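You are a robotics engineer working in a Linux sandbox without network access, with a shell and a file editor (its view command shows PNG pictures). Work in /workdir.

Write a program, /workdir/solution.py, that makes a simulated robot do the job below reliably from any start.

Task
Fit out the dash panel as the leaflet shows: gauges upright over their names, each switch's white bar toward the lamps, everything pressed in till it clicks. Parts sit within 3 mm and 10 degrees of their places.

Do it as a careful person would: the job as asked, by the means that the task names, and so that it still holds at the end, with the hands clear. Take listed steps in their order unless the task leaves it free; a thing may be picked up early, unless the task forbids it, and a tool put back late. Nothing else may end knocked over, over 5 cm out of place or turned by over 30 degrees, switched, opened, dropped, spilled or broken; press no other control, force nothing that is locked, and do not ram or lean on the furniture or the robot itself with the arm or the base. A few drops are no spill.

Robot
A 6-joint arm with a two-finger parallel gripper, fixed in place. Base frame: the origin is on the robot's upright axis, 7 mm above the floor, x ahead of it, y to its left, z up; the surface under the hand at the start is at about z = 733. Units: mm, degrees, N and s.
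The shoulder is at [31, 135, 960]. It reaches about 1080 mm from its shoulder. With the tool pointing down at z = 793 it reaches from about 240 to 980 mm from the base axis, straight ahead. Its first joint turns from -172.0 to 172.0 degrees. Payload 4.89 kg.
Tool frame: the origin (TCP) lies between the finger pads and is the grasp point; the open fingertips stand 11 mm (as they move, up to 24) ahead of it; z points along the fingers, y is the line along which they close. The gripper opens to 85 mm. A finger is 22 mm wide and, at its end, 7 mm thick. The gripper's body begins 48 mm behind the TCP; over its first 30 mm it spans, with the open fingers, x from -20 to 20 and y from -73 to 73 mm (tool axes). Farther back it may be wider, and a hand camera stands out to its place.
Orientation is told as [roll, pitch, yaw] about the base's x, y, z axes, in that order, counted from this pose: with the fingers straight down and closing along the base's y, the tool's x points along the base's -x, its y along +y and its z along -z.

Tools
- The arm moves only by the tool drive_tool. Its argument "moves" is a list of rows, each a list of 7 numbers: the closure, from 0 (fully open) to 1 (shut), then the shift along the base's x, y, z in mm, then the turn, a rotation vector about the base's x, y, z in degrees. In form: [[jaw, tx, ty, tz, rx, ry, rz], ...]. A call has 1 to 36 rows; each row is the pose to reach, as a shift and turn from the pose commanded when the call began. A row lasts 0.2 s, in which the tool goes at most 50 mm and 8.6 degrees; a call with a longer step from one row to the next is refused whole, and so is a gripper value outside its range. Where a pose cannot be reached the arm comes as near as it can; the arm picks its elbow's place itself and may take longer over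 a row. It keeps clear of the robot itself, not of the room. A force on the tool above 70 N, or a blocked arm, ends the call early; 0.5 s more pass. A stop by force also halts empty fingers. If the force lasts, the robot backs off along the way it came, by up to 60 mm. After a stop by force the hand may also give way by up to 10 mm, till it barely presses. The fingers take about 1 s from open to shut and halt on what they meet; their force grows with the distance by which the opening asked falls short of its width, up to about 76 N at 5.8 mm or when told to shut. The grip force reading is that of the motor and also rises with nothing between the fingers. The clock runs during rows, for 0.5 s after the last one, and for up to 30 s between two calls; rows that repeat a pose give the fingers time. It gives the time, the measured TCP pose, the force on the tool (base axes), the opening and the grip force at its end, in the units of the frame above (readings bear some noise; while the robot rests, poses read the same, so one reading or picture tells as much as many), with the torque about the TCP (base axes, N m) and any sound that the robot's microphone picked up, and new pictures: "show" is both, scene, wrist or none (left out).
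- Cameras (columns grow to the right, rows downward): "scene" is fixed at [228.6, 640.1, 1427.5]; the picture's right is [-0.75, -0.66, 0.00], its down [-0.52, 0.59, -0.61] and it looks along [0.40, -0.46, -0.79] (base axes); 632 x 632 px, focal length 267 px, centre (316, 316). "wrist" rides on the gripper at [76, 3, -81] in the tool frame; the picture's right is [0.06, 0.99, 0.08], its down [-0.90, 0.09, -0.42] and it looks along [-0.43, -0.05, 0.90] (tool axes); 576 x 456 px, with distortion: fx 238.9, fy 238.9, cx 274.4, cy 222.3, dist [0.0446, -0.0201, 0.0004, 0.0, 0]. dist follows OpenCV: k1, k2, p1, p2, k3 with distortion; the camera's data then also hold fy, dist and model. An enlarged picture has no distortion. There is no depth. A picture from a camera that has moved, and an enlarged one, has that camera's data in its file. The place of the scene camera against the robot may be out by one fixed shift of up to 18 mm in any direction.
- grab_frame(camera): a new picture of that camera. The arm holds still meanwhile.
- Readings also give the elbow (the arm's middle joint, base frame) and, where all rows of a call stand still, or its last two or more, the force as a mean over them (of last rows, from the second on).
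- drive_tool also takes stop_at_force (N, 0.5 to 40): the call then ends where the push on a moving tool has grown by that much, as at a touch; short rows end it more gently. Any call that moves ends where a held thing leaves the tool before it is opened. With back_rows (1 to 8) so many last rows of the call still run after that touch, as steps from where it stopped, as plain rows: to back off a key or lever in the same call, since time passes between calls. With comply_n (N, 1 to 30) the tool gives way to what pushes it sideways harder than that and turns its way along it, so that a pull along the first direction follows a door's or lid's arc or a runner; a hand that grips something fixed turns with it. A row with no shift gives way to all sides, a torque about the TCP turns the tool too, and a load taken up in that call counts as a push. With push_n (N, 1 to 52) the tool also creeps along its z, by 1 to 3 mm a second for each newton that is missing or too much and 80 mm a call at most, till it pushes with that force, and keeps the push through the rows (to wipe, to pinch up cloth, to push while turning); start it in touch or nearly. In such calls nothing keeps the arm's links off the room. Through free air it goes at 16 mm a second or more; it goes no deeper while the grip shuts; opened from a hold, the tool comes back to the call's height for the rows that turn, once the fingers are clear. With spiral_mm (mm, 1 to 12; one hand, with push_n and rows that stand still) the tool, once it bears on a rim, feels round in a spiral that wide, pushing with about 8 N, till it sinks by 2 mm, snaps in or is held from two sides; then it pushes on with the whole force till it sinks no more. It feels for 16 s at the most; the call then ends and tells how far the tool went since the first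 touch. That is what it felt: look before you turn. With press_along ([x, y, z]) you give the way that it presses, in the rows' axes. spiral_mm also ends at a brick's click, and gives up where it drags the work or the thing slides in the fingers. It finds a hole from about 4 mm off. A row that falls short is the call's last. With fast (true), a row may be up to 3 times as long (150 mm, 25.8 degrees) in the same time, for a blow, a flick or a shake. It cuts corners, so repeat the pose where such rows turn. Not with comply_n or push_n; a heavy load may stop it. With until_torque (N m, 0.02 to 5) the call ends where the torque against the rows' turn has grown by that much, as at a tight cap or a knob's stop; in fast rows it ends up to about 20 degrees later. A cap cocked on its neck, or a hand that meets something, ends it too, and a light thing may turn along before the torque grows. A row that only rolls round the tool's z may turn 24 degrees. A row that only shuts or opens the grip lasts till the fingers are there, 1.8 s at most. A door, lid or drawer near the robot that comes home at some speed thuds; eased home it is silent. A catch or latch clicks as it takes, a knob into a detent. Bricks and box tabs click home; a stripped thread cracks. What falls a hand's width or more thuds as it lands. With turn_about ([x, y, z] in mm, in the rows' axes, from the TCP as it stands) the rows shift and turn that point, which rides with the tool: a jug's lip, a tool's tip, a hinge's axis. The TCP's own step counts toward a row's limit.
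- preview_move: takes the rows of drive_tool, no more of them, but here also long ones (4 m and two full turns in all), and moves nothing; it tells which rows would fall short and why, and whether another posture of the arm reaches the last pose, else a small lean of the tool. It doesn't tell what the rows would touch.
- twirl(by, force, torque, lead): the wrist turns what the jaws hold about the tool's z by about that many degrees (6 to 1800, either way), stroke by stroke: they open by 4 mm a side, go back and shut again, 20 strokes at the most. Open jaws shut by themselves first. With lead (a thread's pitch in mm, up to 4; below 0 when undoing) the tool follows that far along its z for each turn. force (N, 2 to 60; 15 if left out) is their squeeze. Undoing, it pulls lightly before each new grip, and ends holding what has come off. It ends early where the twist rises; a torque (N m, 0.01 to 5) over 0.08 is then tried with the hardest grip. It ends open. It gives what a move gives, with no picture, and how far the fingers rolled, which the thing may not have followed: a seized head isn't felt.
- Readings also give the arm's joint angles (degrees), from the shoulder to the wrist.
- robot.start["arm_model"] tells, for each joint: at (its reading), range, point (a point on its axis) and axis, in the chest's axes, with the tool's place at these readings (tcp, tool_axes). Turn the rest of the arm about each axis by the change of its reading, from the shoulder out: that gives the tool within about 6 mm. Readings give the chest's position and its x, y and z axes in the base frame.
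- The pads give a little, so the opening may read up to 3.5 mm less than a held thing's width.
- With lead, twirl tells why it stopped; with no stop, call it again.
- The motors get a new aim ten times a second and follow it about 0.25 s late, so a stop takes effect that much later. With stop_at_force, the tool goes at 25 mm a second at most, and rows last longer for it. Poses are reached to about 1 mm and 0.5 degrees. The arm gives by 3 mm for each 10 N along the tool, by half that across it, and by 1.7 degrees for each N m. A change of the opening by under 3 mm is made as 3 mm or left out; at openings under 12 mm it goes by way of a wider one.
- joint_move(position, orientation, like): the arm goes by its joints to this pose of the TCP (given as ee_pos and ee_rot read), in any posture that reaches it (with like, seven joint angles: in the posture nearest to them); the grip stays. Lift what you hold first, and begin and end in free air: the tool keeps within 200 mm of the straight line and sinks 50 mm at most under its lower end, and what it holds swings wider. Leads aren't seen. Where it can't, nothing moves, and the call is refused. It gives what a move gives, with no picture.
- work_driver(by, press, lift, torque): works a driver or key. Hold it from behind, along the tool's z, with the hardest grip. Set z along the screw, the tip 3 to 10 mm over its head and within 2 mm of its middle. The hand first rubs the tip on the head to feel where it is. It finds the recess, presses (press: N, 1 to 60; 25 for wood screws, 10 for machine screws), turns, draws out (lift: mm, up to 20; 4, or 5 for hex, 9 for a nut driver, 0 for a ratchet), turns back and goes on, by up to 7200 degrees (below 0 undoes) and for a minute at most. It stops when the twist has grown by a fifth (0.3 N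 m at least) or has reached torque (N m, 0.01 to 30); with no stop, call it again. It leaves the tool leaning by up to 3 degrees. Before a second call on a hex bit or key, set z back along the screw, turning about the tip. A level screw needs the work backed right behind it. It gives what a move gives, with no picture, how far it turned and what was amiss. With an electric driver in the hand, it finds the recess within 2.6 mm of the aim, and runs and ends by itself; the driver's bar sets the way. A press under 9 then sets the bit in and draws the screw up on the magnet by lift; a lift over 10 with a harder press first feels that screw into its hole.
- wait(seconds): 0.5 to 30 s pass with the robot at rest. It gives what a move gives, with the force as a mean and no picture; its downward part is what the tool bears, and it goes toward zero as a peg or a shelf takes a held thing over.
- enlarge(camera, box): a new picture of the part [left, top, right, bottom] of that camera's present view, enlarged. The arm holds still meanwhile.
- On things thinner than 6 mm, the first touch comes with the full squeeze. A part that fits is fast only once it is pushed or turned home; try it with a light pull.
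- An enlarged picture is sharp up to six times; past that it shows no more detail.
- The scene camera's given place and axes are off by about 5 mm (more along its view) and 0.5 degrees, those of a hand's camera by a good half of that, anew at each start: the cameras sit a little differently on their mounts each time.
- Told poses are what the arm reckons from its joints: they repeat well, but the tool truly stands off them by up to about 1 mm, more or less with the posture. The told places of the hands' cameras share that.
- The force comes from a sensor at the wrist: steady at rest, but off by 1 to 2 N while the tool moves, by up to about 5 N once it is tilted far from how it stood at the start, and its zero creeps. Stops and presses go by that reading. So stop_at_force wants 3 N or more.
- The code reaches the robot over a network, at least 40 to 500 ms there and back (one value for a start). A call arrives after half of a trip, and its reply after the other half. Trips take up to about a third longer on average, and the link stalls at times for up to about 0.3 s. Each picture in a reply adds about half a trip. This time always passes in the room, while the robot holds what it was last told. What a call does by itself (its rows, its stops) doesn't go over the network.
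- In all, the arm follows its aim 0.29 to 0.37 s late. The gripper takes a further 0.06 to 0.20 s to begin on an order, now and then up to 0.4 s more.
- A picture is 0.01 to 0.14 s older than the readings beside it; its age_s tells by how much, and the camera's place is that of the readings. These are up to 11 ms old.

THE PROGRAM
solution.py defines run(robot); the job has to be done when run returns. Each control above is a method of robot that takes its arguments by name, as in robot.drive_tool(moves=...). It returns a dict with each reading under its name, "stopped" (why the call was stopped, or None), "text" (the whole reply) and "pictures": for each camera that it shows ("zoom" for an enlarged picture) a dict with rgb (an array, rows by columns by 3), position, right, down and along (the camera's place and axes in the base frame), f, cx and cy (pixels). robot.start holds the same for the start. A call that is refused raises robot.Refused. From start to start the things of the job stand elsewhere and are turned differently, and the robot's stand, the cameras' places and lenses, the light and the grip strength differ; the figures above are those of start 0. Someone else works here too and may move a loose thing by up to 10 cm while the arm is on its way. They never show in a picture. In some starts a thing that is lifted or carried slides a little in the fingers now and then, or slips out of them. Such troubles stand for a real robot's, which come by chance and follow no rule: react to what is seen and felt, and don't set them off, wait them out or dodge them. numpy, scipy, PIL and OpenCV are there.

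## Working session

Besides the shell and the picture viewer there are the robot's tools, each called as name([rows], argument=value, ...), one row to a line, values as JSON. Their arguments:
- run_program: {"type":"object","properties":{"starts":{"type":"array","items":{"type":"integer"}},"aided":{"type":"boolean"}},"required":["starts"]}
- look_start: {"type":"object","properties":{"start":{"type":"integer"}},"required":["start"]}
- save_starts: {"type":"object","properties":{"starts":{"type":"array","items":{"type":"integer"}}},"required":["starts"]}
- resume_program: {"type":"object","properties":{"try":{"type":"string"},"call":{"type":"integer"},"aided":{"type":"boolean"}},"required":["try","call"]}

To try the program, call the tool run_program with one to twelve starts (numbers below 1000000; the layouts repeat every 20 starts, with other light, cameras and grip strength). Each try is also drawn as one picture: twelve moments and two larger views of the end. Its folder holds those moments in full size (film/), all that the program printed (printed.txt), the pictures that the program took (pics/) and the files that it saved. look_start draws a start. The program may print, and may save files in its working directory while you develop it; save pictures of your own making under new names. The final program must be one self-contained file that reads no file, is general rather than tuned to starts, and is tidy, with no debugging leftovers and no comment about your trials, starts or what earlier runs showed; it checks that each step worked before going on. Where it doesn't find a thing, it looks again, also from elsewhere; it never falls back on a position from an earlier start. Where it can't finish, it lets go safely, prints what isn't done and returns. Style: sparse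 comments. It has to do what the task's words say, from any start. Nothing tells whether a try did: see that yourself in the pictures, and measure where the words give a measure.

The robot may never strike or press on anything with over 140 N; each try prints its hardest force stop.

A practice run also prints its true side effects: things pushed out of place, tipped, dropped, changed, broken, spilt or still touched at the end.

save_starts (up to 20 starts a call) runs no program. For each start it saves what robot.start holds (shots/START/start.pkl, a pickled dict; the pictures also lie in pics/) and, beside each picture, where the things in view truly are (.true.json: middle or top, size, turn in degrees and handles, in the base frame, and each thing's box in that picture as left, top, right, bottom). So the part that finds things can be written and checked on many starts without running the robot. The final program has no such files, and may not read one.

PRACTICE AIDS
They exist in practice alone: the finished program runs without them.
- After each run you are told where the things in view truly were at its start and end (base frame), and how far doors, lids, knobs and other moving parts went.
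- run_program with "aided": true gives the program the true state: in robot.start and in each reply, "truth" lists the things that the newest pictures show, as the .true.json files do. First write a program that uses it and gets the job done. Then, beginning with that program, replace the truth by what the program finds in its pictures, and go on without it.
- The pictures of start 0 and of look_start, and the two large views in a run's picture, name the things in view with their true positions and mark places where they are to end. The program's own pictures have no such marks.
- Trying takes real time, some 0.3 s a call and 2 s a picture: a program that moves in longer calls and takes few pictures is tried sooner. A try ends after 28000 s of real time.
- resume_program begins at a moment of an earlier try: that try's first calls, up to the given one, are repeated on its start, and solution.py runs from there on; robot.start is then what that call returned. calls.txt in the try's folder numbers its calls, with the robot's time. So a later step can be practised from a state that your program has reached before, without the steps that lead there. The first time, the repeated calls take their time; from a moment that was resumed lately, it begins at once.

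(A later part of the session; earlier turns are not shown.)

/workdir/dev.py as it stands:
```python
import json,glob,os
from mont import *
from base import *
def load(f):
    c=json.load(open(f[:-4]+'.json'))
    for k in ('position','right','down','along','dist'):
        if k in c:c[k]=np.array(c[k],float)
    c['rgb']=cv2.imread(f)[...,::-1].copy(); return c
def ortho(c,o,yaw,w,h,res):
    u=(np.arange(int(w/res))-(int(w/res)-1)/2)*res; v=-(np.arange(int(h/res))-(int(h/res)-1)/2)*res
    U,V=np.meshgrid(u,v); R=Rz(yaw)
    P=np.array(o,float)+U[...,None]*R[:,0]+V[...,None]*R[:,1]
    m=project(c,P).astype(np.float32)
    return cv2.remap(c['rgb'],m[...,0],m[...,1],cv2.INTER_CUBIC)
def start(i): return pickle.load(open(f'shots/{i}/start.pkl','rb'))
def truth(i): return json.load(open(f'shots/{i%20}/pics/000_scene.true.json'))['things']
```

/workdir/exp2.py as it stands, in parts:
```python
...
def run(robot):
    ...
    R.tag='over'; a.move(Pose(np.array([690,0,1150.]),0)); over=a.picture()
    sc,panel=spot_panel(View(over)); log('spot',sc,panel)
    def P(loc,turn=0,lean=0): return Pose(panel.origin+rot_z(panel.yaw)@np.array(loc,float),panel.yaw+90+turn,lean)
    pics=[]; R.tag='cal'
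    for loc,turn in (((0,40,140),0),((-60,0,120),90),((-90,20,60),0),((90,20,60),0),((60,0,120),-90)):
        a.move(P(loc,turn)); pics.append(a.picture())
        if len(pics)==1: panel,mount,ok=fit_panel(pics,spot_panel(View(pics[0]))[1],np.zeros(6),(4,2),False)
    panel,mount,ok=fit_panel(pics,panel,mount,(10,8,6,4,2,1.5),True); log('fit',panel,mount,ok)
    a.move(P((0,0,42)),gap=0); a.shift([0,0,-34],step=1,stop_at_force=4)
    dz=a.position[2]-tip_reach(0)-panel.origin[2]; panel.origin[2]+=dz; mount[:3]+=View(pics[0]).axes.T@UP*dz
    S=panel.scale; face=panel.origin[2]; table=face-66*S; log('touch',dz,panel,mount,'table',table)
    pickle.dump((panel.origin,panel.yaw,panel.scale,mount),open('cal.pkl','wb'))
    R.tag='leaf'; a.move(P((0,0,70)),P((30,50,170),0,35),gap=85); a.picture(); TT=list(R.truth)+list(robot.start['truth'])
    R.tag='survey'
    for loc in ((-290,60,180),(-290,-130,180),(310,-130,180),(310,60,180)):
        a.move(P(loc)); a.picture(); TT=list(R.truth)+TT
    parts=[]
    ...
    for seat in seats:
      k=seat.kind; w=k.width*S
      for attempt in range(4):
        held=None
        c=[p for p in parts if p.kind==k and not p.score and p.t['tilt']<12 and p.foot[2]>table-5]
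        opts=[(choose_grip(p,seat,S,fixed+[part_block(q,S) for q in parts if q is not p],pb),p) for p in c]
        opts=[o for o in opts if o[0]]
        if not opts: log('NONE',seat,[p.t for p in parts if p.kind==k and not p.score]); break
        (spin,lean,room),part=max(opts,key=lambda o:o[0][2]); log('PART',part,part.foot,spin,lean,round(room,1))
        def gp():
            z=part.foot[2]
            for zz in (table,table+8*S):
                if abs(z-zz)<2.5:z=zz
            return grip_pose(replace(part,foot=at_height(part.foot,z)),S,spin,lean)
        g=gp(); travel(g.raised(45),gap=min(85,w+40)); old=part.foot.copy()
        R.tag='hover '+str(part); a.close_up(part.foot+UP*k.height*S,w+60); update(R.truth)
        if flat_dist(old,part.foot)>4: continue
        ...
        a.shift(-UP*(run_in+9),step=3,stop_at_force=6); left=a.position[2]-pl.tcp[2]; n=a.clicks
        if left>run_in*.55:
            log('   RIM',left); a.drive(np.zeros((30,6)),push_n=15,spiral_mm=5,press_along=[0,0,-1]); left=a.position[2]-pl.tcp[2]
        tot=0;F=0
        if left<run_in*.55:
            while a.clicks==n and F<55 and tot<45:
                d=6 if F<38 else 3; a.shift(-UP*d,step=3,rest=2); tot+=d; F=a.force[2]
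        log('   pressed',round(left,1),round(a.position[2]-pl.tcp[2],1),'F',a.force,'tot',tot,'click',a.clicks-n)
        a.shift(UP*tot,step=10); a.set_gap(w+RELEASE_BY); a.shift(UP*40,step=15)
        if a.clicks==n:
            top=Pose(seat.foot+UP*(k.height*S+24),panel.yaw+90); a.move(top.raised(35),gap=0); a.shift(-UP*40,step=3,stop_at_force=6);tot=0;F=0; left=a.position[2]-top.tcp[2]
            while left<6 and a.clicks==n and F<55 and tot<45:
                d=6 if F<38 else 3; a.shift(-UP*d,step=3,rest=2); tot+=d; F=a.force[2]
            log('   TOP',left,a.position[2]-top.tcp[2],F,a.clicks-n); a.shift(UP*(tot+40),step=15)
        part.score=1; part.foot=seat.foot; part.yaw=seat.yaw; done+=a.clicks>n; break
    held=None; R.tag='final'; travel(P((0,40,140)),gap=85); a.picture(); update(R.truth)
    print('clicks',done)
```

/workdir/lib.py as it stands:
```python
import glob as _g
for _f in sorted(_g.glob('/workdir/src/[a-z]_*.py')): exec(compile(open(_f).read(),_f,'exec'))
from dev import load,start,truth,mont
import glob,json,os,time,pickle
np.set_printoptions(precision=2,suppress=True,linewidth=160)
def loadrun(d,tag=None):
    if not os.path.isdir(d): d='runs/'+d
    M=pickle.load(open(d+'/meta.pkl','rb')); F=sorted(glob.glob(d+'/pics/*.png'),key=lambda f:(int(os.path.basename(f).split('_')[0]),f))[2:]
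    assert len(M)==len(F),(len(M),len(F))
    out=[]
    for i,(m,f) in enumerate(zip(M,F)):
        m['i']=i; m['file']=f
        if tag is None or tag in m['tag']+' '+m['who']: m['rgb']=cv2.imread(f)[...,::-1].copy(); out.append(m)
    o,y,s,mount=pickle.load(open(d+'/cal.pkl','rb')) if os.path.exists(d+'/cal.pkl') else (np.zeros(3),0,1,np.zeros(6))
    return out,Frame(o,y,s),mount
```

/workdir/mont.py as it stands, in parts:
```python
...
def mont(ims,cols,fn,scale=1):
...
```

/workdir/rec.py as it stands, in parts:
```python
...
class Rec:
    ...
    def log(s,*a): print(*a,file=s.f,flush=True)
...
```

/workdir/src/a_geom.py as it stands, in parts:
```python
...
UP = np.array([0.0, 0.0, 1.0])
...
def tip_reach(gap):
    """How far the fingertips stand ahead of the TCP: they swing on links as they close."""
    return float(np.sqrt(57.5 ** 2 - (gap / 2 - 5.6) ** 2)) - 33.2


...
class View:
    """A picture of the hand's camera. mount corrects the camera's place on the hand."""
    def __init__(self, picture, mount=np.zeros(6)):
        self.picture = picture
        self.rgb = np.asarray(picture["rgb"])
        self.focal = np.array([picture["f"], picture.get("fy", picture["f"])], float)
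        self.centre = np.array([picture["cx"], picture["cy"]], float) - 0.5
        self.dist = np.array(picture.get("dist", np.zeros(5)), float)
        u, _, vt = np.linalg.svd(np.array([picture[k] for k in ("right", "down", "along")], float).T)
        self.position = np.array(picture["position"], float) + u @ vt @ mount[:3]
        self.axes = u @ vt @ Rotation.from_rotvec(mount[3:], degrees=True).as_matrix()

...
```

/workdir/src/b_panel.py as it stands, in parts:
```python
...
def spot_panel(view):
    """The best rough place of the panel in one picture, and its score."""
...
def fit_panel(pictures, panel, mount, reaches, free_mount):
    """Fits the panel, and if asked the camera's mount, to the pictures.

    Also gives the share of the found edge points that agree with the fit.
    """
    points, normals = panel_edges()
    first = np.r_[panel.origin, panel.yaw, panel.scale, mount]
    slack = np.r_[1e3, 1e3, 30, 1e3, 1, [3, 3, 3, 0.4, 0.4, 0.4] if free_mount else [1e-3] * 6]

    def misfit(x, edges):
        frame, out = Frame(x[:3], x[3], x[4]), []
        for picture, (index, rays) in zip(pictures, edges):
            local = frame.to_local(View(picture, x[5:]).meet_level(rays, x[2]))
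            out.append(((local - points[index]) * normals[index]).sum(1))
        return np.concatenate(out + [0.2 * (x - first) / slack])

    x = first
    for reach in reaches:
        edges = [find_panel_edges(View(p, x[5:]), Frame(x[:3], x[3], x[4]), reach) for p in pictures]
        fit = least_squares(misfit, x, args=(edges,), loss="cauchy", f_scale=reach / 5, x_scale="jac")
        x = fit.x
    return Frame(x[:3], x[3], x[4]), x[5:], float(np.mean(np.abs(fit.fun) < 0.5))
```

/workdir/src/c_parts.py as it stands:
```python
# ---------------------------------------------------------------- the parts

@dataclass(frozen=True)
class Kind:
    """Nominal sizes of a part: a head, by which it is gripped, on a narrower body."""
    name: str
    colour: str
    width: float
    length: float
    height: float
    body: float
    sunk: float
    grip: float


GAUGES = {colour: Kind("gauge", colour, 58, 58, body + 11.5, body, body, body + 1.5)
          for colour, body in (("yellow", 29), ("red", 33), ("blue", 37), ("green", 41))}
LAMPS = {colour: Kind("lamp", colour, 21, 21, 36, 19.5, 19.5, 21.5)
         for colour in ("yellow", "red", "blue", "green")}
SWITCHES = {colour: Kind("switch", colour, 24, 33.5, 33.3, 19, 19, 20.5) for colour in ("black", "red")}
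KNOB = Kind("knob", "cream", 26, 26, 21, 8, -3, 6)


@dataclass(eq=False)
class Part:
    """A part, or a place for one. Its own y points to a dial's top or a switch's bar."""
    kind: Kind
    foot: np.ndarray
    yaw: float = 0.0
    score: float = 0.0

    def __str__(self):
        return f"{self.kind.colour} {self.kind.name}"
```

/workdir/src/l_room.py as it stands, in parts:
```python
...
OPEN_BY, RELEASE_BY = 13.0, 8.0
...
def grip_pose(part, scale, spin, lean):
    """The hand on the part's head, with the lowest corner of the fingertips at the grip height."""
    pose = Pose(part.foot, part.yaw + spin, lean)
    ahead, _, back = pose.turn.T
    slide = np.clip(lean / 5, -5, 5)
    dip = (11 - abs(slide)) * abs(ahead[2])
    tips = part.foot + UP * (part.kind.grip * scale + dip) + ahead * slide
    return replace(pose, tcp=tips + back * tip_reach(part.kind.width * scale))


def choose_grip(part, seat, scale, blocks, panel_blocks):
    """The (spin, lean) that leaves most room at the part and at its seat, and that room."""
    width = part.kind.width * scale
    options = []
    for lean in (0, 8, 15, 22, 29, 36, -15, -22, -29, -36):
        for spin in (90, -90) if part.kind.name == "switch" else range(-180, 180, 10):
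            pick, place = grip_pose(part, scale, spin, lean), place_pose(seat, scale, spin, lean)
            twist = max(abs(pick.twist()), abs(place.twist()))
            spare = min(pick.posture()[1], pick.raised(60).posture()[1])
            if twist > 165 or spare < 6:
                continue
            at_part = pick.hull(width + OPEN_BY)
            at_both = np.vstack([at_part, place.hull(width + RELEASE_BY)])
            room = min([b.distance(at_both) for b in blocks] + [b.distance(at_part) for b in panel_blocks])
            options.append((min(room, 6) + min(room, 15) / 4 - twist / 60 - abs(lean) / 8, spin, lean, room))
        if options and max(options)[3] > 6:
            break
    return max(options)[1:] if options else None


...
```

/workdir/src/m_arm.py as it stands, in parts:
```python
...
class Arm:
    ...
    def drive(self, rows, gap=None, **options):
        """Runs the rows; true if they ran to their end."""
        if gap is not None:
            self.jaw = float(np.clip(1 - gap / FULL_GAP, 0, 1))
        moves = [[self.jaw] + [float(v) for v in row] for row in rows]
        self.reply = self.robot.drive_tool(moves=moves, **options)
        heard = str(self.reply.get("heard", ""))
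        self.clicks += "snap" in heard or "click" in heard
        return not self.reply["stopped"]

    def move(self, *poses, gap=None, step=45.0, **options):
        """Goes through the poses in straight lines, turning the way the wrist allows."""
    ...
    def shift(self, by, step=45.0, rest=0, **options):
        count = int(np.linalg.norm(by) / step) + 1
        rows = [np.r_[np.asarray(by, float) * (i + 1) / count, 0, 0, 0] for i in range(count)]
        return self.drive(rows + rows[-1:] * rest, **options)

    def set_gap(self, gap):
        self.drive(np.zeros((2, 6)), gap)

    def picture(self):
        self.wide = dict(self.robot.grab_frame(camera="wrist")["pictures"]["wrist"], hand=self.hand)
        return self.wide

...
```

View /workdir/v/a.png

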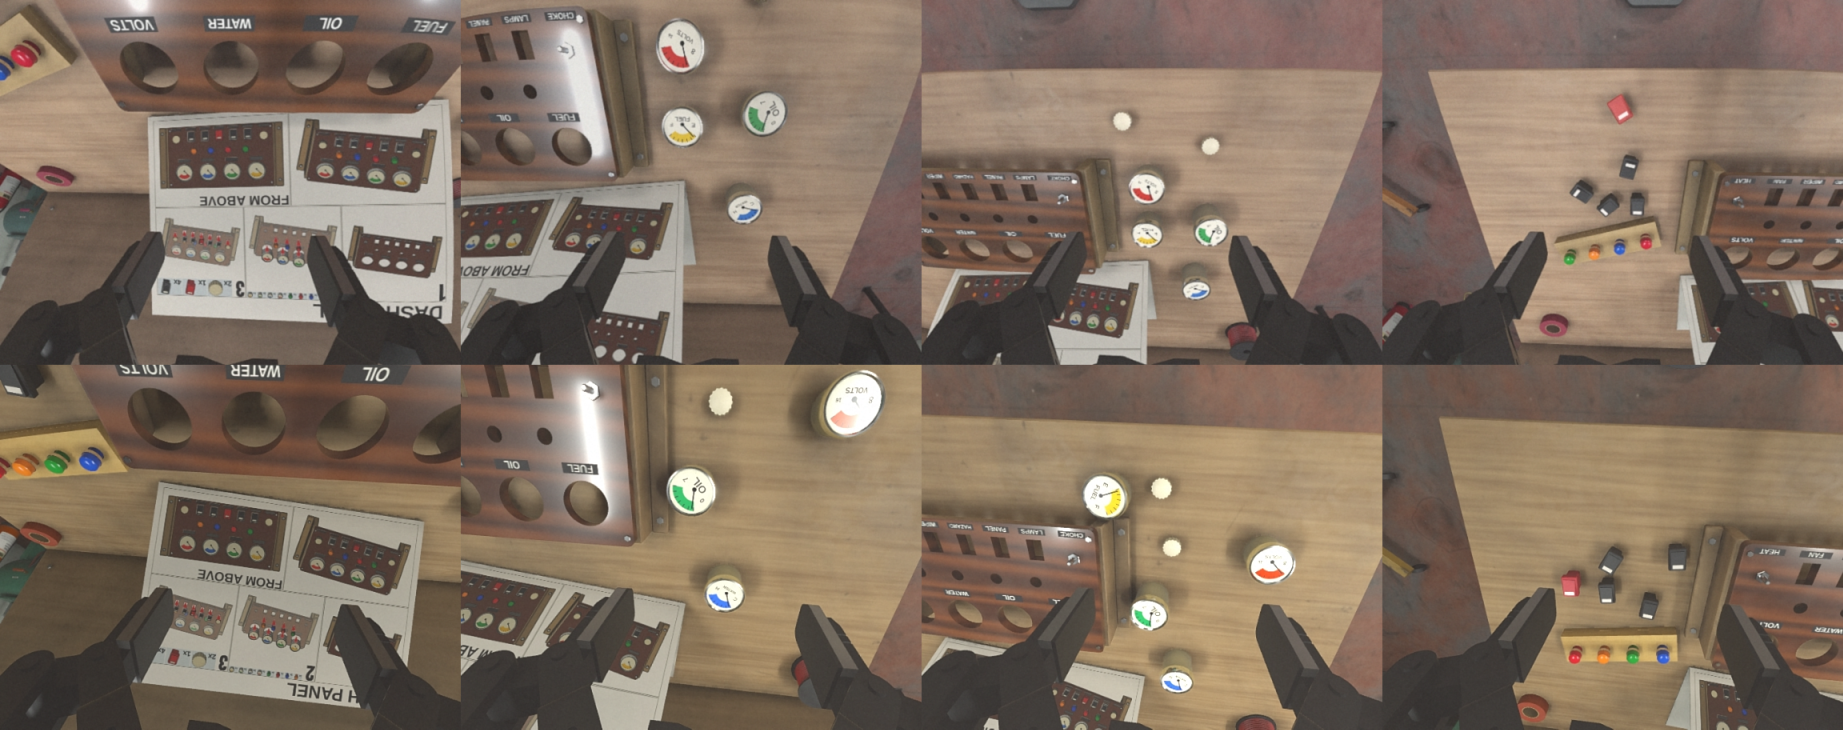

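```bash
cd /workdir; python3 - <<'E'
from lib import *
for r in ('007_start1','007_start8'):
    M,p,m=loadrun(r,'cal'); m[:3]=M[0]['hand'][1].T@View(M[0]).axes@m[:3]; pickle.dump((p.origin,p.yaw,p.scale,m),open(f'runs/{r}/cal.pkl','wb'))
def sub(f,*pairs):
    s=open(f).read()
    for a,b in zip(pairs[::2],pairs[1::2]):
        assert a in s,a
        s=s.replace(a,b)
    open(f,'w').write(s)
sub('src/a_geom.py','+ u @ vt @ mount[:3]','+ picture["hand"][1] @ mount[:3]')
sub('src/b_panel.py','''    slack = np.r_[1e3, 1e3, 30, 1e3, 1, [3, 3, 3, 0.4, 0.4, 0.4] if free_mount else [1e-3] * 6]

    def misfit(x, edges):
''','''    # With the hand upright, pictures cannot tell the camera's height on it from the panel's.
    slack = np.array([100, 100, 20, 30, 0.3, 4, 4, 0, 0.5, 0.5, 0.5]) * (free_mount | np.isin(range(11), (0, 1, 3, 4)))

    def misfit(change, edges):
        x = first + change * slack
''','[0.2 * (x - first) / slack]','[0.2 * change]','''    x = first
    for''','''    x, change = first, np.zeros(11)
    for''','least_squares(misfit, x, args=(edges,), loss="cauchy", f_scale=reach / 5, x_scale="jac")\n        x = fit.x','least_squares(misfit, change, args=(edges,), loss="cauchy", f_scale=reach / 5, ftol=1e-4)\n        x, change = first + fit.x * slack, fit.x')
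sub('src/c_parts.py','body + 11.5','body + 10.5','("yellow", 29), ("red", 33), ("blue", 37), ("green", 41)','("yellow", 30), ("red", 34), ("blue", 38), ("green", 42)','body + 1.5','body + 1.2','19.5, 19.5, 21.5','20, 20, 21.5')
sub('src/l_room.py','for spin in (90, -90) if part.kind.name == "switch" else range(-180, 180, 10):','for spin in range(-180, 180, 90 if part.kind.name == "switch" else 10):\n            width = part.kind.across(spin) * scale',
'    width = part.kind.width * scale\n    options','    options','tip_reach(part.kind.width * scale)','tip_reach(part.kind.across(spin) * scale)')
sub('src/c_parts.py','''    grip: float
''','''    grip: float

    def across(self, spin):
        return self.width if spin % 180 else self.length
''')
sub('src/m_arm.py','self.clicks += "snap" in heard or "click" in heard','self.clicks += heard.count("snap") + heard.count("click") - heard.count("pop")')
sub('exp2.py',"log('PART',part,","w=k.across(spin)*S; log('PART',part,","a.shift(UP*tot,step=10); a.set_gap(w+RELEASE_BY)","a.shift(UP*(tot-3),step=10); a.set_gap(w+RELEASE_BY)",
"a.move(P((0,0,42)),gap=0); a.shift([0,0,-34]","a.move(P((0,0,40)),gap=0); a.shift([0,0,-34]","print('clicks',done)","print('clicks',done,a.clicks)")
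open('edit.py','w').write('''def sub(f,*pairs):
    s=open(f).read()
    for a,b in zip(pairs[::2],pairs[1::2]):
        assert a in s,a
        s=s.replace(a,b)
    open(f,'w').write(s)
''')
E
python3 -c "
from lib import *
for r in ('007_start1','007_start8'):
    M,p,m=loadrun(r,'cal '); t=time.time()
    panel,mount,ok=fit_panel(M[:1],spot_panel(View(M[0]))[1],np.zeros(6),(4,2),False)
    print(fit_panel(M,panel,mount,(10,8,6,4,2,1.5),True),p,m,time.time()-t)
" | sed 's/np.float64//g'; cat src/[a-z]_*.py rec.py exp2.py > solution.py
```

```text
(Frame(origin=array([700.62, 261.88, 818.57]), yaw=(-84.45552856593997), scale=(1.0087116197970467)), array([ 2.6 ,  1.2 ,  0.  , -0.01,  0.19,  0.28]), 0.9397058823529412) Frame(origin=array([700.59, 261.9 , 813.77]), yaw=(-84.46388545035114), scale=(1.0084265466085232)) [ 2.62  1.22  4.84 -0.01  0.19  0.29] 4.705467939376831
(Frame(origin=array([ 600.41, -458.94,  809.63]), yaw=(-141.48371314807082), scale=(1.071522987299375)), array([ 2.56, -1.42,  0.  , -0.12,  0.3 , -0.03]), 0.9612530915086562) Frame(origin=array([ 600.47, -458.95,  809.07]), yaw=(-141.47848314488482), scale=(1.0709017820812032)) [ 2.49 -1.03  0.65 -0.09  0.27 -0.05] 4.860419034957886
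```

run_program(starts=[2,3,4,5,6,7], aided=true)

```text
start 2: the program ran to its end; ended at 568 s after 347 calls; force stops 0; side effects: none; picture: runs/008_start2/film.png
truly, at the start (base frame, mm): fuel gauge middle [532.0, 410.0, 752.0], turned -85.0 degrees; oil gauge middle [750.0, 511.0, 758.0], turned -104.0 degrees; water gauge middle [662.0, 574.0, 756.0], turned -47.0 degrees; volts gauge middle [864.0, 573.0, 754.0], turned -121.0 degrees; green warning lamp middle [806.0, -218.0, 758.0], turned 138.0 degrees; red warning lamp middle [803.0, -115.0, 758.0], turned -113.0 degrees; blue warning lamp middle [802.0, -64.0, 758.0], turned -108.0 degrees; orange warning lamp middle [805.0, -167.0, 758.0], turned -74.0 degrees; black rocker switch middle [534.0, 36.0, 749.0], turned -107.0 degrees; black rocker switch middle [679.0, -141.0, 749.0], turned -118.0 degrees; red rocker switch middle [690.0, -55.0, 749.0], turned -107.0 degrees; black rocker switch middle [540.0, 492.0, 749.0], turned -146.0 degrees; black rocker switch middle [614.0, 8.0, 749.0], turned -128.0 degrees; cream knob middle [542.0, -51.0, 742.0], turned -93.0 degrees; cream knob middle [653.0, 474.0, 742.0], turned -135.0 degrees; lamp block middle [804.0, -141.0, 742.0], turned -89.0 degrees
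truly, at the end (base frame, mm): fuel gauge middle [746.0, 362.0, 790.0], turned -88.0 degrees; oil gauge middle [749.0, 282.0, 783.0], turned -88.0 degrees; water gauge middle [752.0, 202.0, 785.0], turned -88.0 degrees; volts gauge middle [755.0, 121.0, 788.0], turned -87.0 degrees; green warning lamp middle [676.0, 325.0, 798.0], turned -178.0 degrees; red warning lamp middle [679.0, 268.0, 798.0], turned -67.0 degrees; blue warning lamp middle [681.0, 210.0, 798.0], turned -98.0 degrees; orange warning lamp middle [683.0, 153.0, 798.0], turned -48.0 degrees; black rocker switch middle [632.0, 190.0, 797.0], turned -88.0 degrees; black rocker switch middle [629.0, 285.0, 797.0], turned -88.0 degrees; red rocker switch middle [630.0, 237.0, 797.0], turned -88.0 degrees; black rocker switch middle [627.0, 332.0, 797.0], turned -88.0 degrees; black rocker switch middle [634.0, 143.0, 797.0], turned -88.0 degrees; cream knob middle [643.0, 92.0, 814.0], turned -77.0 degrees; cream knob middle [632.0, 383.0, 814.0], turned 143.0 degrees; leaflet middle [936.0, 116.0, 863.0], turned -86.0 degrees
clicks 12 15

start 3: the program ran to its end; ended at 511 s after 304 calls; force stops 0; side effects: none; picture: runs/008_start3/film.png
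truly, at the start (base frame, mm): fuel gauge middle [786.0, 353.0, 766.0], turned -37.0 degrees; oil gauge middle [702.0, 368.0, 772.0], turned -121.0 degrees; water gauge middle [819.0, 439.0, 770.0], turned -86.0 degrees; volts gauge middle [884.0, 534.0, 768.0], turned -154.0 degrees; green warning lamp middle [790.0, -310.0, 772.0], turned 59.0 degrees; red warning lamp middle [789.0, -217.0, 772.0], turned 157.0 degrees; blue warning lamp middle [789.0, -264.0, 772.0], turned -15.0 degrees; orange warning lamp middle [789.0, -170.0, 772.0], turned -133.0 degrees; black rocker switch middle [578.0, -81.0, 763.0], turned -59.0 degrees; black rocker switch middle [578.0, -305.0, 763.0], turned 101.0 degrees; red rocker switch middle [546.0, -140.0, 763.0], turned -114.0 degrees; black rocker switch middle [622.0, -120.0, 763.0], turned -51.0 degrees; black rocker switch middle [703.0, -82.0, 763.0], turned 74.0 degrees; cream knob middle [576.0, 391.0, 757.0], turned -103.0 degrees; cream knob middle [635.0, 383.0, 757.0], turned -73.0 degrees; lamp block middle [789.0, -240.0, 757.0], turned -90.0 degrees
truly, at the end (base frame, mm): fuel gauge middle [808.0, 233.0, 800.0], turned -94.0 degrees; oil gauge middle [802.0, 161.0, 795.0], turned -95.0 degrees; water gauge middle [797.0, 88.0, 797.0], turned -93.0 degrees; volts gauge middle [791.0, 15.0, 798.0], turned -95.0 degrees; green warning lamp middle [741.0, 208.0, 808.0], turned 94.0 degrees; red warning lamp middle [737.0, 155.0, 808.0], turned -165.0 degrees; blue warning lamp middle [733.0, 103.0, 808.0], turned 5.0 degrees; orange warning lamp middle [729.0, 51.0, 808.0], turned -114.0 degrees; black rocker switch middle [684.0, 47.0, 807.0], turned -94.0 degrees; black rocker switch middle [697.0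, 219.0, 807.0], turned -94.0 degrees; red rocker switch middle [690.0, 133.0, 807.0], turned -94.0 degrees; black rocker switch middle [687.0, 90.0, 807.0], turned -94.0 degrees; black rocker switch middle [694.0, 176.0, 807.0], turned -94.0 degrees; cream knob middle [687.0, -1.0, 822.0], turned -134.0 degrees; cream knob middle [707.0, 265.0, 822.0], turned -97.0 degrees; leaflet middle [1018.0, 139.0, 874.0], turned -82.0 degrees
clicks 15 15

start 4: the program ran to its end; ended at 604 s after 329 calls; force stops 0; side effects: none; picture: runs/008_start4/film.png
truly, at the start (base frame, mm): fuel gauge middle [727.0, 601.0, 763.0], turned -27.0 degrees; oil gauge middle [783.0, 498.0, 770.0], turned -117.0 degrees; water gauge middle [671.0, 466.0, 767.0], turned -73.0 degrees; volts gauge middle [906.0, 478.0, 765.0], turned -104.0 degrees; green warning lamp middle [816.0, -62.0, 769.0], turned 127.0 degrees; red warning lamp middle [764.0, -216.0, 769.0], turned -130.0 degrees; blue warning lamp middle [781.0, -164.0, 769.0], turned -114.0 degrees; orange warning lamp middle [799.0, -113.0, 769.0], turned 146.0 degrees; black rocker switch middle [611.0, -210.0, 759.0], turned -31.0 degrees; black rocker switch middle [552.0, 581.0, 759.0], turned 180.0 degrees; red rocker switch middle [613.0, -83.0, 759.0], turned -83.0 degrees; black rocker switch middle [554.0, 40.0, 759.0], turned -84.0 degrees; black rocker switch middle [548.0, 486.0, 759.0], turned -72.0 degrees; cream knob middle [709.0, -65.0, 753.0], turned -95.0 degrees; cream knob middle [668.0, -124.0, 753.0], turned -71.0 degrees; lamp block middle [790.0, -139.0, 752.0], turned -109.0 degrees
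truly, at the end (base frame, mm): fuel gauge middle [780.0, 348.0, 802.0], turned -90.0 degrees; oil gauge middle [781.0, 264.0, 796.0], turned -92.0 degrees; water gauge middle [781.0, 180.0, 798.0], turned -92.0 degrees; volts gauge middle [782.0, 96.0, 800.0], turned -92.0 degrees; green warning lamp middle [706.0, 312.0, 811.0], turned 141.0 degrees; red warning lamp middle [706.0, 252.0, 811.0], turned -111.0 degrees; blue warning lamp middle [707.0, 191.0, 811.0], turned -89.0 degrees; orange warning lamp middle [707.0, 131.0, 811.0], turned 158.0 degrees; black rocker switch middle [655.0, 122.0, 810.0], turned -90.0 degrees; black rocker switch middle [655.0, 171.0, 810.0], turned -90.0 degrees; red rocker switch middle [655.0, 221.0, 810.0], turned -89.0 degrees; black rocker switch middle [654.0, 271.0, 810.0], turned -90.0 degrees; black rocker switch middle [654.0, 320.0, 810.0], turned -90.0 degrees; cream knob middle [663.0, 68.0, 827.0], turned -81.0 degrees; cream knob middle [661.0, 374.0, 827.0], turned -70.0 degrees; leaflet middle [1008.0, 194.0, 867.0], turned -73.0 degrees
clicks 15 15

start 5: the program ran to its end; ended at 488 s after 304 calls; force stops 0; side effects: none; picture: runs/008_start5/film.png
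truly, at the start (base frame, mm): fuel gauge middle [872.0, 548.0, 751.0], turned -34.0 degrees; oil gauge middle [681.0, 419.0, 757.0], turned -139.0 degrees; water gauge middle [706.0, 563.0, 755.0], turned -125.0 degrees; volts gauge middle [791.0, 430.0, 753.0], turned -114.0 degrees; green warning lamp middle [844.0, -247.0, 757.0], turned -132.0 degrees; red warning lamp middle [858.0, -198.0, 757.0], turned -56.0 degrees; blue warning lamp middle [886.0, -102.0, 757.0], turned -173.0 degrees; orange warning lamp middle [872.0, -150.0, 757.0], turned -60.0 degrees; black rocker switch middle [659.0, -188.0, 747.0], turned 114.0 degrees; black rocker switch middle [734.0, -201.0, 747.0], turned -109.0 degrees; red rocker switch middle [784.0, -128.0, 747.0], turned 92.0 degrees; black rocker switch middle [724.0, -116.0, 747.0], turned -40.0 degrees; black rocker switch middle [597.0, -76.0, 747.0], turned -129.0 degrees; cream knob middle [587.0, 339.0, 741.0], turned -136.0 degrees; cream knob middle [610.0, 559.0, 741.0], turned -84.0 degrees
truly, at the end (base frame, mm): fuel gauge middle [805.0, 275.0, 787.0], turned -93.0 degrees; oil gauge middle [801.0, 197.0, 781.0], turned -93.0 degrees; water gauge middle [797.0, 119.0, 783.0], turned -93.0 degrees; volts gauge middle [792.0, 41.0, 785.0], turned -93.0 degrees; green warning lamp middle [734.0, 246.0, 795.0], turned -112.0 degrees; red warning lamp middle [731.0, 190.0, 795.0], turned -43.0 degrees; blue warning lamp middle [728.0, 134.0, 795.0], turned -164.0 degrees; orange warning lamp middle [796.0, -201.0, 741.0], turned 159.0 degrees; black rocker switch middle [677.0, 72.0, 795.0], turned -93.0 degrees; black rocker switch middle [679.0, 118.0, 795.0], turned -93.0 degrees; red rocker switch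 middle [682.0, 164.0, 795.0], turned -93.0 degrees; black rocker switch middle [684.0, 210.0, 795.0], turned -93.0 degrees; black rocker switch middle [686.0, 256.0, 795.0], turned -93.0 degrees; cream knob middle [681.0, 22.0, 810.0], turned -166.0 degrees; cream knob middle [696.0, 306.0, 810.0], turned -133.0 degrees; leaflet middle [993.0, 266.0, 855.0], turned -85.0 degrees
clicks 13 14

start 6: the program ran to its end; ended at 686 s after 385 calls; force stops 1, the hardest at 72 N; side effects: none; picture: runs/008_start6/film.png
truly, at the start (base frame, mm): fuel gauge middle [898.0, 478.0, 752.0], turned -82.0 degrees; oil gauge middle [854.0, 347.0, 758.0], turned -131.0 degrees; water gauge middle [772.0, 475.0, 756.0], turned -118.0 degrees; volts gauge middle [744.0, 374.0, 754.0], turned -138.0 degrees; green warning lamp middle [775.0, -234.0, 758.0], turned -152.0 degrees; red warning lamp middle [766.0, -283.0, 758.0], turned -89.0 degrees; blue warning lamp middle [783.0, -185.0, 758.0], turned 146.0 degrees; orange warning lamp middle [792.0, -135.0, 758.0], turned 34.0 degrees; black rocker switch middle [676.0, -177.0, 749.0], turned -84.0 degrees; black rocker switch middle [706.0, -239.0, 749.0], turned -120.0 degrees; red rocker switch middle [587.0, -312.0, 749.0], turned -106.0 degrees; black rocker switch middle [624.0, -131.0, 749.0], turned -85.0 degrees; black rocker switch middle [565.0, -71.0, 749.0], turned -81.0 degrees; cream knob middle [617.0, 433.0, 743.0], turned -90.0 degrees; cream knob middle [697.0, 410.0, 743.0], turned -97.0 degrees
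truly, at the end (base frame, mm): fuel gauge middle [800.0, 235.0, 789.0], turned -95.0 degrees; oil gauge middle [792.0, 158.0, 783.0], turned -95.0 degrees; water gauge middle [785.0, 80.0, 785.0], turned -97.0 degrees; volts gauge middle [778.0, 2.0, 787.0], turned -96.0 degrees; green warning lamp middle [728.0, 209.0, 797.0], turned -105.0 degrees; red warning lamp middle [723.0, 153.0, 797.0], turned -65.0 degrees; blue warning lamp middle [717.0, 97.0, 797.0], turned 152.0 degrees; orange warning lamp middle [712.0, 41.0, 797.0], turned 47.0 degrees; black rocker switch middle [664.0, 38.0, 796.0], turned -95.0 degrees; black rocker switch middle [668.0, 84.0, 797.0], turned -95.0 degrees; red rocker switch middle [672.0, 129.0, 796.0], turned -95.0 degrees; black rocker switch middle [677.0, 175.0, 797.0], turned -96.0 degrees; black rocker switch middle [681.0, 221.0, 797.0], turned -95.0 degrees; cream knob middle [666.0, -13.0, 812.0], turned -122.0 degrees; cream knob middle [692.0, 270.0, 812.0], turned -132.0 degrees; leaflet middle [1013.0, 10.0, 869.0], turned -106.0 degrees
clicks 8 11

start 7: the program ran to its end; ended at 672 s after 339 calls; force stops 0; side effects: none; picture: runs/008_start7/film.png
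truly, at the start (base frame, mm): fuel gauge middle [687.0, 465.0, 769.0], turned -82.0 degrees; oil gauge middle [916.0, 423.0, 775.0], turned -155.0 degrees; water gauge middle [750.0, 535.0, 773.0], turned -97.0 degrees; volts gauge middle [825.0, 482.0, 771.0], turned -91.0 degrees; green warning lamp middle [804.0, -175.0, 775.0], turned -3.0 degrees; red warning lamp middle [841.0, -75.0, 775.0], turned -1.0 degrees; blue warning lamp middle [785.0, -225.0, 775.0], turned 71.0 degrees; orange warning lamp middle [823.0, -125.0, 775.0], turned -69.0 degrees; black rocker switch middle [698.0, -28.0, 765.0], turned -72.0 degrees; black rocker switch middle [687.0, -105.0, 765.0], turned -106.0 degrees; red rocker switch middle [573.0, -107.0, 765.0], turned -14.0 degrees; black rocker switch middle [705.0, -165.0, 765.0], turned -53.0 degrees; black rocker switch middle [627.0, -162.0, 765.0], turned -99.0 degrees; cream knob middle [554.0, 507.0, 759.0], turned -100.0 degrees; cream knob middle [574.0, 428.0, 759.0], turned -87.0 degrees
truly, at the end (base frame, mm): fuel gauge middle [793.0, 325.0, 807.0], turned -91.0 degrees; oil gauge middle [791.0, 242.0, 801.0], turned -91.0 degrees; water gauge middle [790.0, 159.0, 803.0], turned -92.0 degrees; volts gauge middle [789.0, 76.0, 805.0], turned -91.0 degrees; green warning lamp middle [719.0, 291.0, 816.0], turned 21.0 degrees; red warning lamp middle [718.0, 231.0, 816.0], turned 20.0 degrees; blue warning lamp middle [717.0, 171.0, 816.0], turned 97.0 degrees; orange warning lamp middle [716.0, 112.0, 816.0], turned -50.0 degrees; black rocker switch middle [667.0, 251.0, 815.0], turned -91.0 degrees; black rocker switch middle [665.0, 104.0, 815.0], turned -91.0 degrees; red rocker switch middle [666.0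, 202.0, 815.0], turned -91.0 degrees; black rocker switch middle [665.0, 153.0, 815.0], turned -91.0 degrees; black rocker switch middle [668.0, 300.0, 815.0], turned -91.0 degrees; cream knob middle [671.0, 51.0, 832.0], turned -131.0 degrees; cream knob middle [676.0, 353.0, 832.0], turned -111.0 degrees; leaflet middle [1016.0, 76.0, 870.0], turned -88.0 degrees
clicks 11 15
```

```bash
cd /workdir; cat > summ.py <<'E'
import sys,re,numpy as np
for d in sys.argv[1:]:
    print('==',d); part='';out=[]
    for l in open(d+'/log.txt'):
        l=re.sub(' +',' ',l.strip())
        if l.startswith('PART'): part=' '.join(l.split()[1:3]); room=float(l.split()[-1]); room<5 and print(l)
        elif l.startswith('inhand'):
            v=np.array([float(x) for x in re.findall(r'-?\d+\.?\d*',l)])
            if 'grip' in l: g=v
            elif np.abs(v-g)[:3].max()>1.6 or abs(v[4]-g[4])>2 or abs((v[3]-g[3]+180)%360-180)>2: print(' SLIDE',part,(v-g).round(1))
        elif l.startswith(('RIM','TOP')): out.append(part[0]+part.split()[1][0]+':'+l[:3]+(l[-2:] if l[0]=='T' else ''))
        elif l.startswith(('MOVED','LOST','MISSED','NONE','GONE','leaflet')): print(' ',re.sub("'name.*?, |'",'',l)[:200])
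        elif 'heard' in l and not re.search('heard: snap( !!|$)',l): print(' ',part,l[:5],re.findall('heard[^!]*',l))
    print(' ',*out)
E
python3 summ.py runs/008*; sed -n '/PART blue gauge/,/PART red/p' runs/008_start6/log.txt | cut -c1-170 | tail -24 | sed 's/<_run_code//'
```

```text
== runs/008_start2
  leaflet [132.43 231.81 63.53] 1.864152431169913 [416.0, 191.0, 263.0] 1.0287319153561663
PART black switch [614. 8. 731.] 90 0 4.8
  bg:RIM rl:RIM bs:RIM bs:TOP 0 rs:TOP 0 bs:TOP 0 ck:TOP 1 ck:TOP 1
== runs/008_start3
  leaflet [-30.88 263.16 64.53] 12.309744154225129 [402.0, 184.0, 254.0] 0.9385870454838239
  yellow gauge # 41  ['heard: pop']
  green gauge # 59  ['heard: pop']
  blue gauge # 79  ['heard: pop']
  red gauge # 95  ['heard: thud ']
  LOST [819.4 323.6 910.3] [-213.12 54.6 107.42]
  MOVED red gauge [884. 535. 747.] -154.0 {centre: [831.0, 393.0, 768.0], size: [54.0, 54.0, 42.0], yaw: -142.0, tilt: 0, foot_top_z: [747.0, 789.0]} call 97
 SLIDE cream knob [ 0.1 -0.8  0.9 17.   0.  -0.3]
  yg:RIM gg:TOP 1 bg:RIM bg:TOP 1 ck:RIM
== runs/008_start4
  leaflet [ 28.69 280.69 54.43] 16.6727138662483 [399.0, 183.0, 252.0] 1.0812140362538394
  gg:RIM gg:TOP 1 bg:RIM bg:TOP 1 rg:TOP 1 yl:TOP 1 bs:RIM
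== runs/008_start5
  leaflet [-118.05 238.51 58.53] 8.0046409846056 [393.0, 180.0, 248.0] 1.0032126435124726
  LOST [763. -48.2 896.4] [207.11 25.21 99.61]
  MOVED yellow lamp [ 872. -150. 739.] -60.0 {centre: [796.0, -201.0, 741.0], size: [21.0, 21.0, 36.0], yaw: 159.0, tilt: 81, foot_top_z: [727.0, 755.0]} call 163
  NONE yellow lamp [{centre: [796.0, -201.0, 741.0], size: [21.0, 21.0, 36.0], yaw: 159.0, tilt: 81, foot_top_z: [727.0, 755.0]}]
  rl:TOP 0 bs:RIM
== runs/008_start6
  leaflet [ 87.43 283.35 71.03] -10.718075498197152 [434.0, 199.0, 274.0] 1.0009592888748482
  yg:TOP 0 gg:RIM bg:TOP 0 rg:TOP 0 bs:RIM bs:TOP 0 bs:RIM bs:TOP 0 rs:TOP 0 bs:TOP 0 bs:TOP 0 ck:TOP 1 ck:TOP 1
== runs/008_start7
  leaflet [120.73 280.22 52.73] 2.794547879879957 [390.0, 179.0, 246.0] 1.0647337381266664
 SLIDE cream knob [-0.9  0.1  2.3  1.   0.   0. ]
  gl:TOP 0 rl:TOP 0 bl:TOP 0 yl:TOP 0
  # pic 19 close_up<inhand
   inhand held [ -0.2    0.07 -34.1 ] -130 0 57.6
  # 77 143.9 shift [785.5, 79.9, 819.0] [0.0, 0.0, 34.5] F [-0.1, 1.3, 0.3] g 57.6 38.9 !!heard: snap !!stopped in row 16: the force on the tool changed by as m
  # 78 145.7 shift [785.5, 79.9, 819.0] [0.0, 0.0, 34.5] F [-2.41, 0.54, 10.56] g 57.6 39.1
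  # 79 147.6 shift [785.4, 80.0, 817.9] [-0.4, -0.1, 34.7] F [-5.87, 1.17, 20.85] g 57.6 39.0
  # 80 149.4 shift [785.7, 80.0, 817.6] [-0.1, 0.0, 34.9] F [-8.52, 0.45, 32.74] g 57.6 38.2
  # 81 151.2 shift [785.7, 80.0, 817.5] [0.0, -0.1, 34.9] F [-11.86, 0.47, 44.96] g 57.6 38.8
  # 82 152.8 shift [785.7, 80.0, 817.5] [0.0, -0.1, 34.9] F [-13.42, 0.5, 50.92] g 57.6 38.9
  # 83 154.5 shift [785.7, 80.0, 817.5] [0.0, -0.1, 34.9] F [-15.01, 0.54, 57.05] g 57.6 38.9
   pressed -0.0 -1.5 F [-15.01   0.54  57.05] tot 30 click 0
  # 84 155.9 shift [785.7, 80.1, 817.6] [0.0, 0.0, 34.8] F [0.0, 0.2, 3.0] g 57.6 38.0
  # 85 157.4 set_gap [784.5, 79.8, 816.7] [0.0, 0.0, 34.8] F [0.35, 0.35, 1.14] g 66.8 0.1
  # 86 158.8 shift [785.3, 79.8, 856.2] [0.0, 0.0, 34.8] F [-0.1, 0.5, -0.1] g 66.8 0.1
  # 87 160.8 move [785.3, 79.9, 867.4] [-0.1, 0.0, -5.4] F [0.3, 0.6, -0.2] g 0.0 32.1
  # 88 164.6 shift [785.5, 79.7, 832.6] [-0.1, 0.0, -5.3] F [0.4, 0.3, 1.3] g 0.0 30.8 !!stopped in row 14: the force on the tool changed by as much as was aske
  # 89 166.4 shift [785.5, 79.7, 832.6] [-0.1, -0.1, -5.3] F [-3.05, 0.58, 12.78] g 0.0 29.9
  # 90 168.2 shift [785.5, 79.7, 832.5] [-0.1, -0.1, -5.3] F [-6.32, 0.76, 24.75] g 0.0 29.8
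  # 91 170.1 shift [785.5, 79.7, 832.5] [-0.1, -0.2, -5.3] F [-9.58, 0.85, 36.75] g 0.0 29.8
  # 92 171.9 shift [785.5, 79.7, 832.4] [-0.1, -0.2, -5.3] F [-12.74, 1.05, 48.55] g 0.0 30.1
  # 93 173.5 shift [785.5, 79.8, 832.4] [-0.1, -0.3, -5.3] F [-14.34, 1.13, 54.59] g 0.0 29.7
  # 94 175.2 shift [785.5, 79.8, 832.4] [-0.1, -0.3, -5.3] F [-15.86, 1.2, 60.47] g 0.0 30.2
   TOP 0.11658209557958799 -0.08341790442045749 60.47 0
  # 95 177.0 shift [784.9, 79.8, 872.2] [-0.1, -0.1, -5.3] F [0.3, 0.4, 0.1] g 0.0 32.0
PART red gauge [744. 374. 732.] 130 0 14.9
```

```bash
cd /workdir; f(){ cut -c1-140 | sed 's/<_run_code//; s/<_run_module_as_main//; s/, /,/g'; }; grep -B6 '^LOST' runs/008_start3/log.txt | f;  grep -B6 '^LOST' runs/008_start5/log.txt | f; grep -h -A13 'PART cream' runs/008_start7/log.txt runs/008_start3/log.txt| grep -E 'inhand [gh]|set_gap' | f; grep -B4 -A1 'heard: pop' runs/008_start3/log.txt | f | head -14; grep -E '70 N|force stop|above' runs/008_start6/log.txt | cut -c1-420; python3 -c "
from lib import *
I=[]
for r in ('008_start3','008_start7'):
    M,_,_=loadrun(r); I+=[m['rgb'] for m in M if m['tag'] in('grip cream knob','held cream knob')]
for r in ('008_start3','008_start5'):
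    M,_,_=loadrun(r); I+=[m['rgb'] for m in M if m['tag'] in('search','final') and m['cam']!='scene']
mont(I,4,'v/a.png',.7)"
```

```text
  # 91 172.4 move<settle [880.7,534.5,803.6] [0.1,-22.1,-3.8] F [0.5,0.0,-0.4] g 67.3 0.1
  # 92 174.2 set_gap [881.2,534.9,803.6] [-0.2,-21.9,-3.7] F [0.1,-0.38,0.11] g 54.1 66.8
  # pic 21 close_up<inhand
   inhand grip [-10.69   0.4  -34.07] -150 0 54.1
  # 94 175.8 shift [881.2,535.1,828.0] [-0.3,-21.8,-3.7] F [0.2,0.0,-1.9] g 54.1 66.4
  # 95 178.6 move<travel [819.4,323.6,910.3] [0.4,-21.9,20.1] F [0.3,0.2,0.1] g 0.0 24.9 !!heard: thud !!stopped in row 8: the held th
LOST [819.4 323.6 910.3] [-213.12   54.6   107.42]
  # 157 259.2 move [871.8,-149.7,784.2] [0.2,-0.4,-20.2] F [0.8,0.3,0.0] g 33.9 0.0
  # 158 260.9 set_gap [871.8,-149.7,784.6] [0.2,-0.4,-20.2] F [0.84,0.29,0.59] g 22.1 49.7
  # pic 33 close_up<inhand
   inhand grip [  0.1   -0.31 -27.6 ] -40 0 22.1
  # 160 262.4 shift [871.8,-149.5,808.9] [0.2,-0.4,-20.2] F [0.2,0.4,-0.8] g 22.1 49.9
  # 161 264.4 move<travel [763.0,-48.2,896.4] [-0.2,0.0,-12.7] F [0.5,0.4,-0.1] g 0.0 38.1 !!stopped in row 7: the held thing left the
LOST [763.  -48.2 896.4] [207.11  25.21  99.61]
  # 310 619.3 set_gap [574.0,428.1,776.9] [0.1,-0.2,23.2] F [0.18,0.15,-0.47] g 27.7 72.6
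   inhand grip [ -0.1   -0.12 -17.9 ] -110 0 27.7
   inhand held [ -0.77   0.49 -18.9 ] -110 0 27.7
  # 326 648.5 set_gap [554.3,506.9,776.6] [-0.3,-0.1,30.1] F [-0.19,0.28,-0.25] g 27.4 72.9
   inhand grip [ -0.24   0.33 -17.6 ] -130 0 27.4
   inhand held [ -1.11   0.44 -15.3 ] -129 0 27.4
  # 269 462.4 set_gap [635.4,382.7,776.9] [0.2,0.0,37.1] F [0.02,0.31,0.17] g 24.4 70.8
   inhand grip [ -0.14   0.41 -19.9 ] -110 0 24.4
  # 289 490.0 set_gap [575.6,392.0,778.2] [0.1,0.1,27.0] F [0.01,0.82,0.11] g 24.1 71.1
   inhand grip [ -0.5    0.24 -21.2 ] -130 0 24.1
   RIM 25.21086636258235
  # 39 77.8 _run_code [807.6,233.4,832.1] [0.3,-0.3,-14.1] F [-0.74,-0.93,5.51] g 53.5 67.2 !!the tool went since 
  # 40 79.6 shift [807.9,233.9,830.1] [-0.2,-0.3,-14.1] F [-0.32,0.84,9.38] g 54.1 70.2 !!heard: snap
   pressed 1.5 -0.5 F [-0.32  0.84  9.38] tot 6 click 1
  # 41 80.6 shift [807.6,233.7,830.2] [0.2,-0.3,-14.1] F [1.5,2.0,2.0] g 53.5 67.5 !!heard: pop
  # 42 82.6 set_gap [807.6,233.7,830.2] [0.2,-0.2,-14.1] F [0.35,0.21,-0.25] g 62.4 0.1 !!heard: snap
--
  # 56 105.6 shift [802.8,161.3,832.1] [0.0,0.0,45.5] F [0.4,-0.2,0.4] g 54.1 66.4 !!stopped in row 17: the force on the too
  # 57 107.4 shift [802.9,161.2,831.9] [-0.1,0.0,45.5] F [-1.73,-0.33,9.34] g 54.1 66.7
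  # 58 109.2 shift [802.3,160.8,829.9] [-0.3,-0.2,45.4] F [-4.15,-0.84,18.18] g 54.5 68.9 !!heard: snap
   pressed 1.2 -1.0 F [-4.15 -0.84 18.18] tot 12 click 1
  # 59 110.2 shift [802.5,161.4,831.2] [0.1,-0.1,45.5] F [1.8,-0.8,2.7] g 54.1 66.5 !!heard: pop
  # 60 112.0 set_gap [802.4,161.4,831.2] [0.2,0.0,45.5] F [1.16,0.04,-0.7] g 62.7 0.1
--
```

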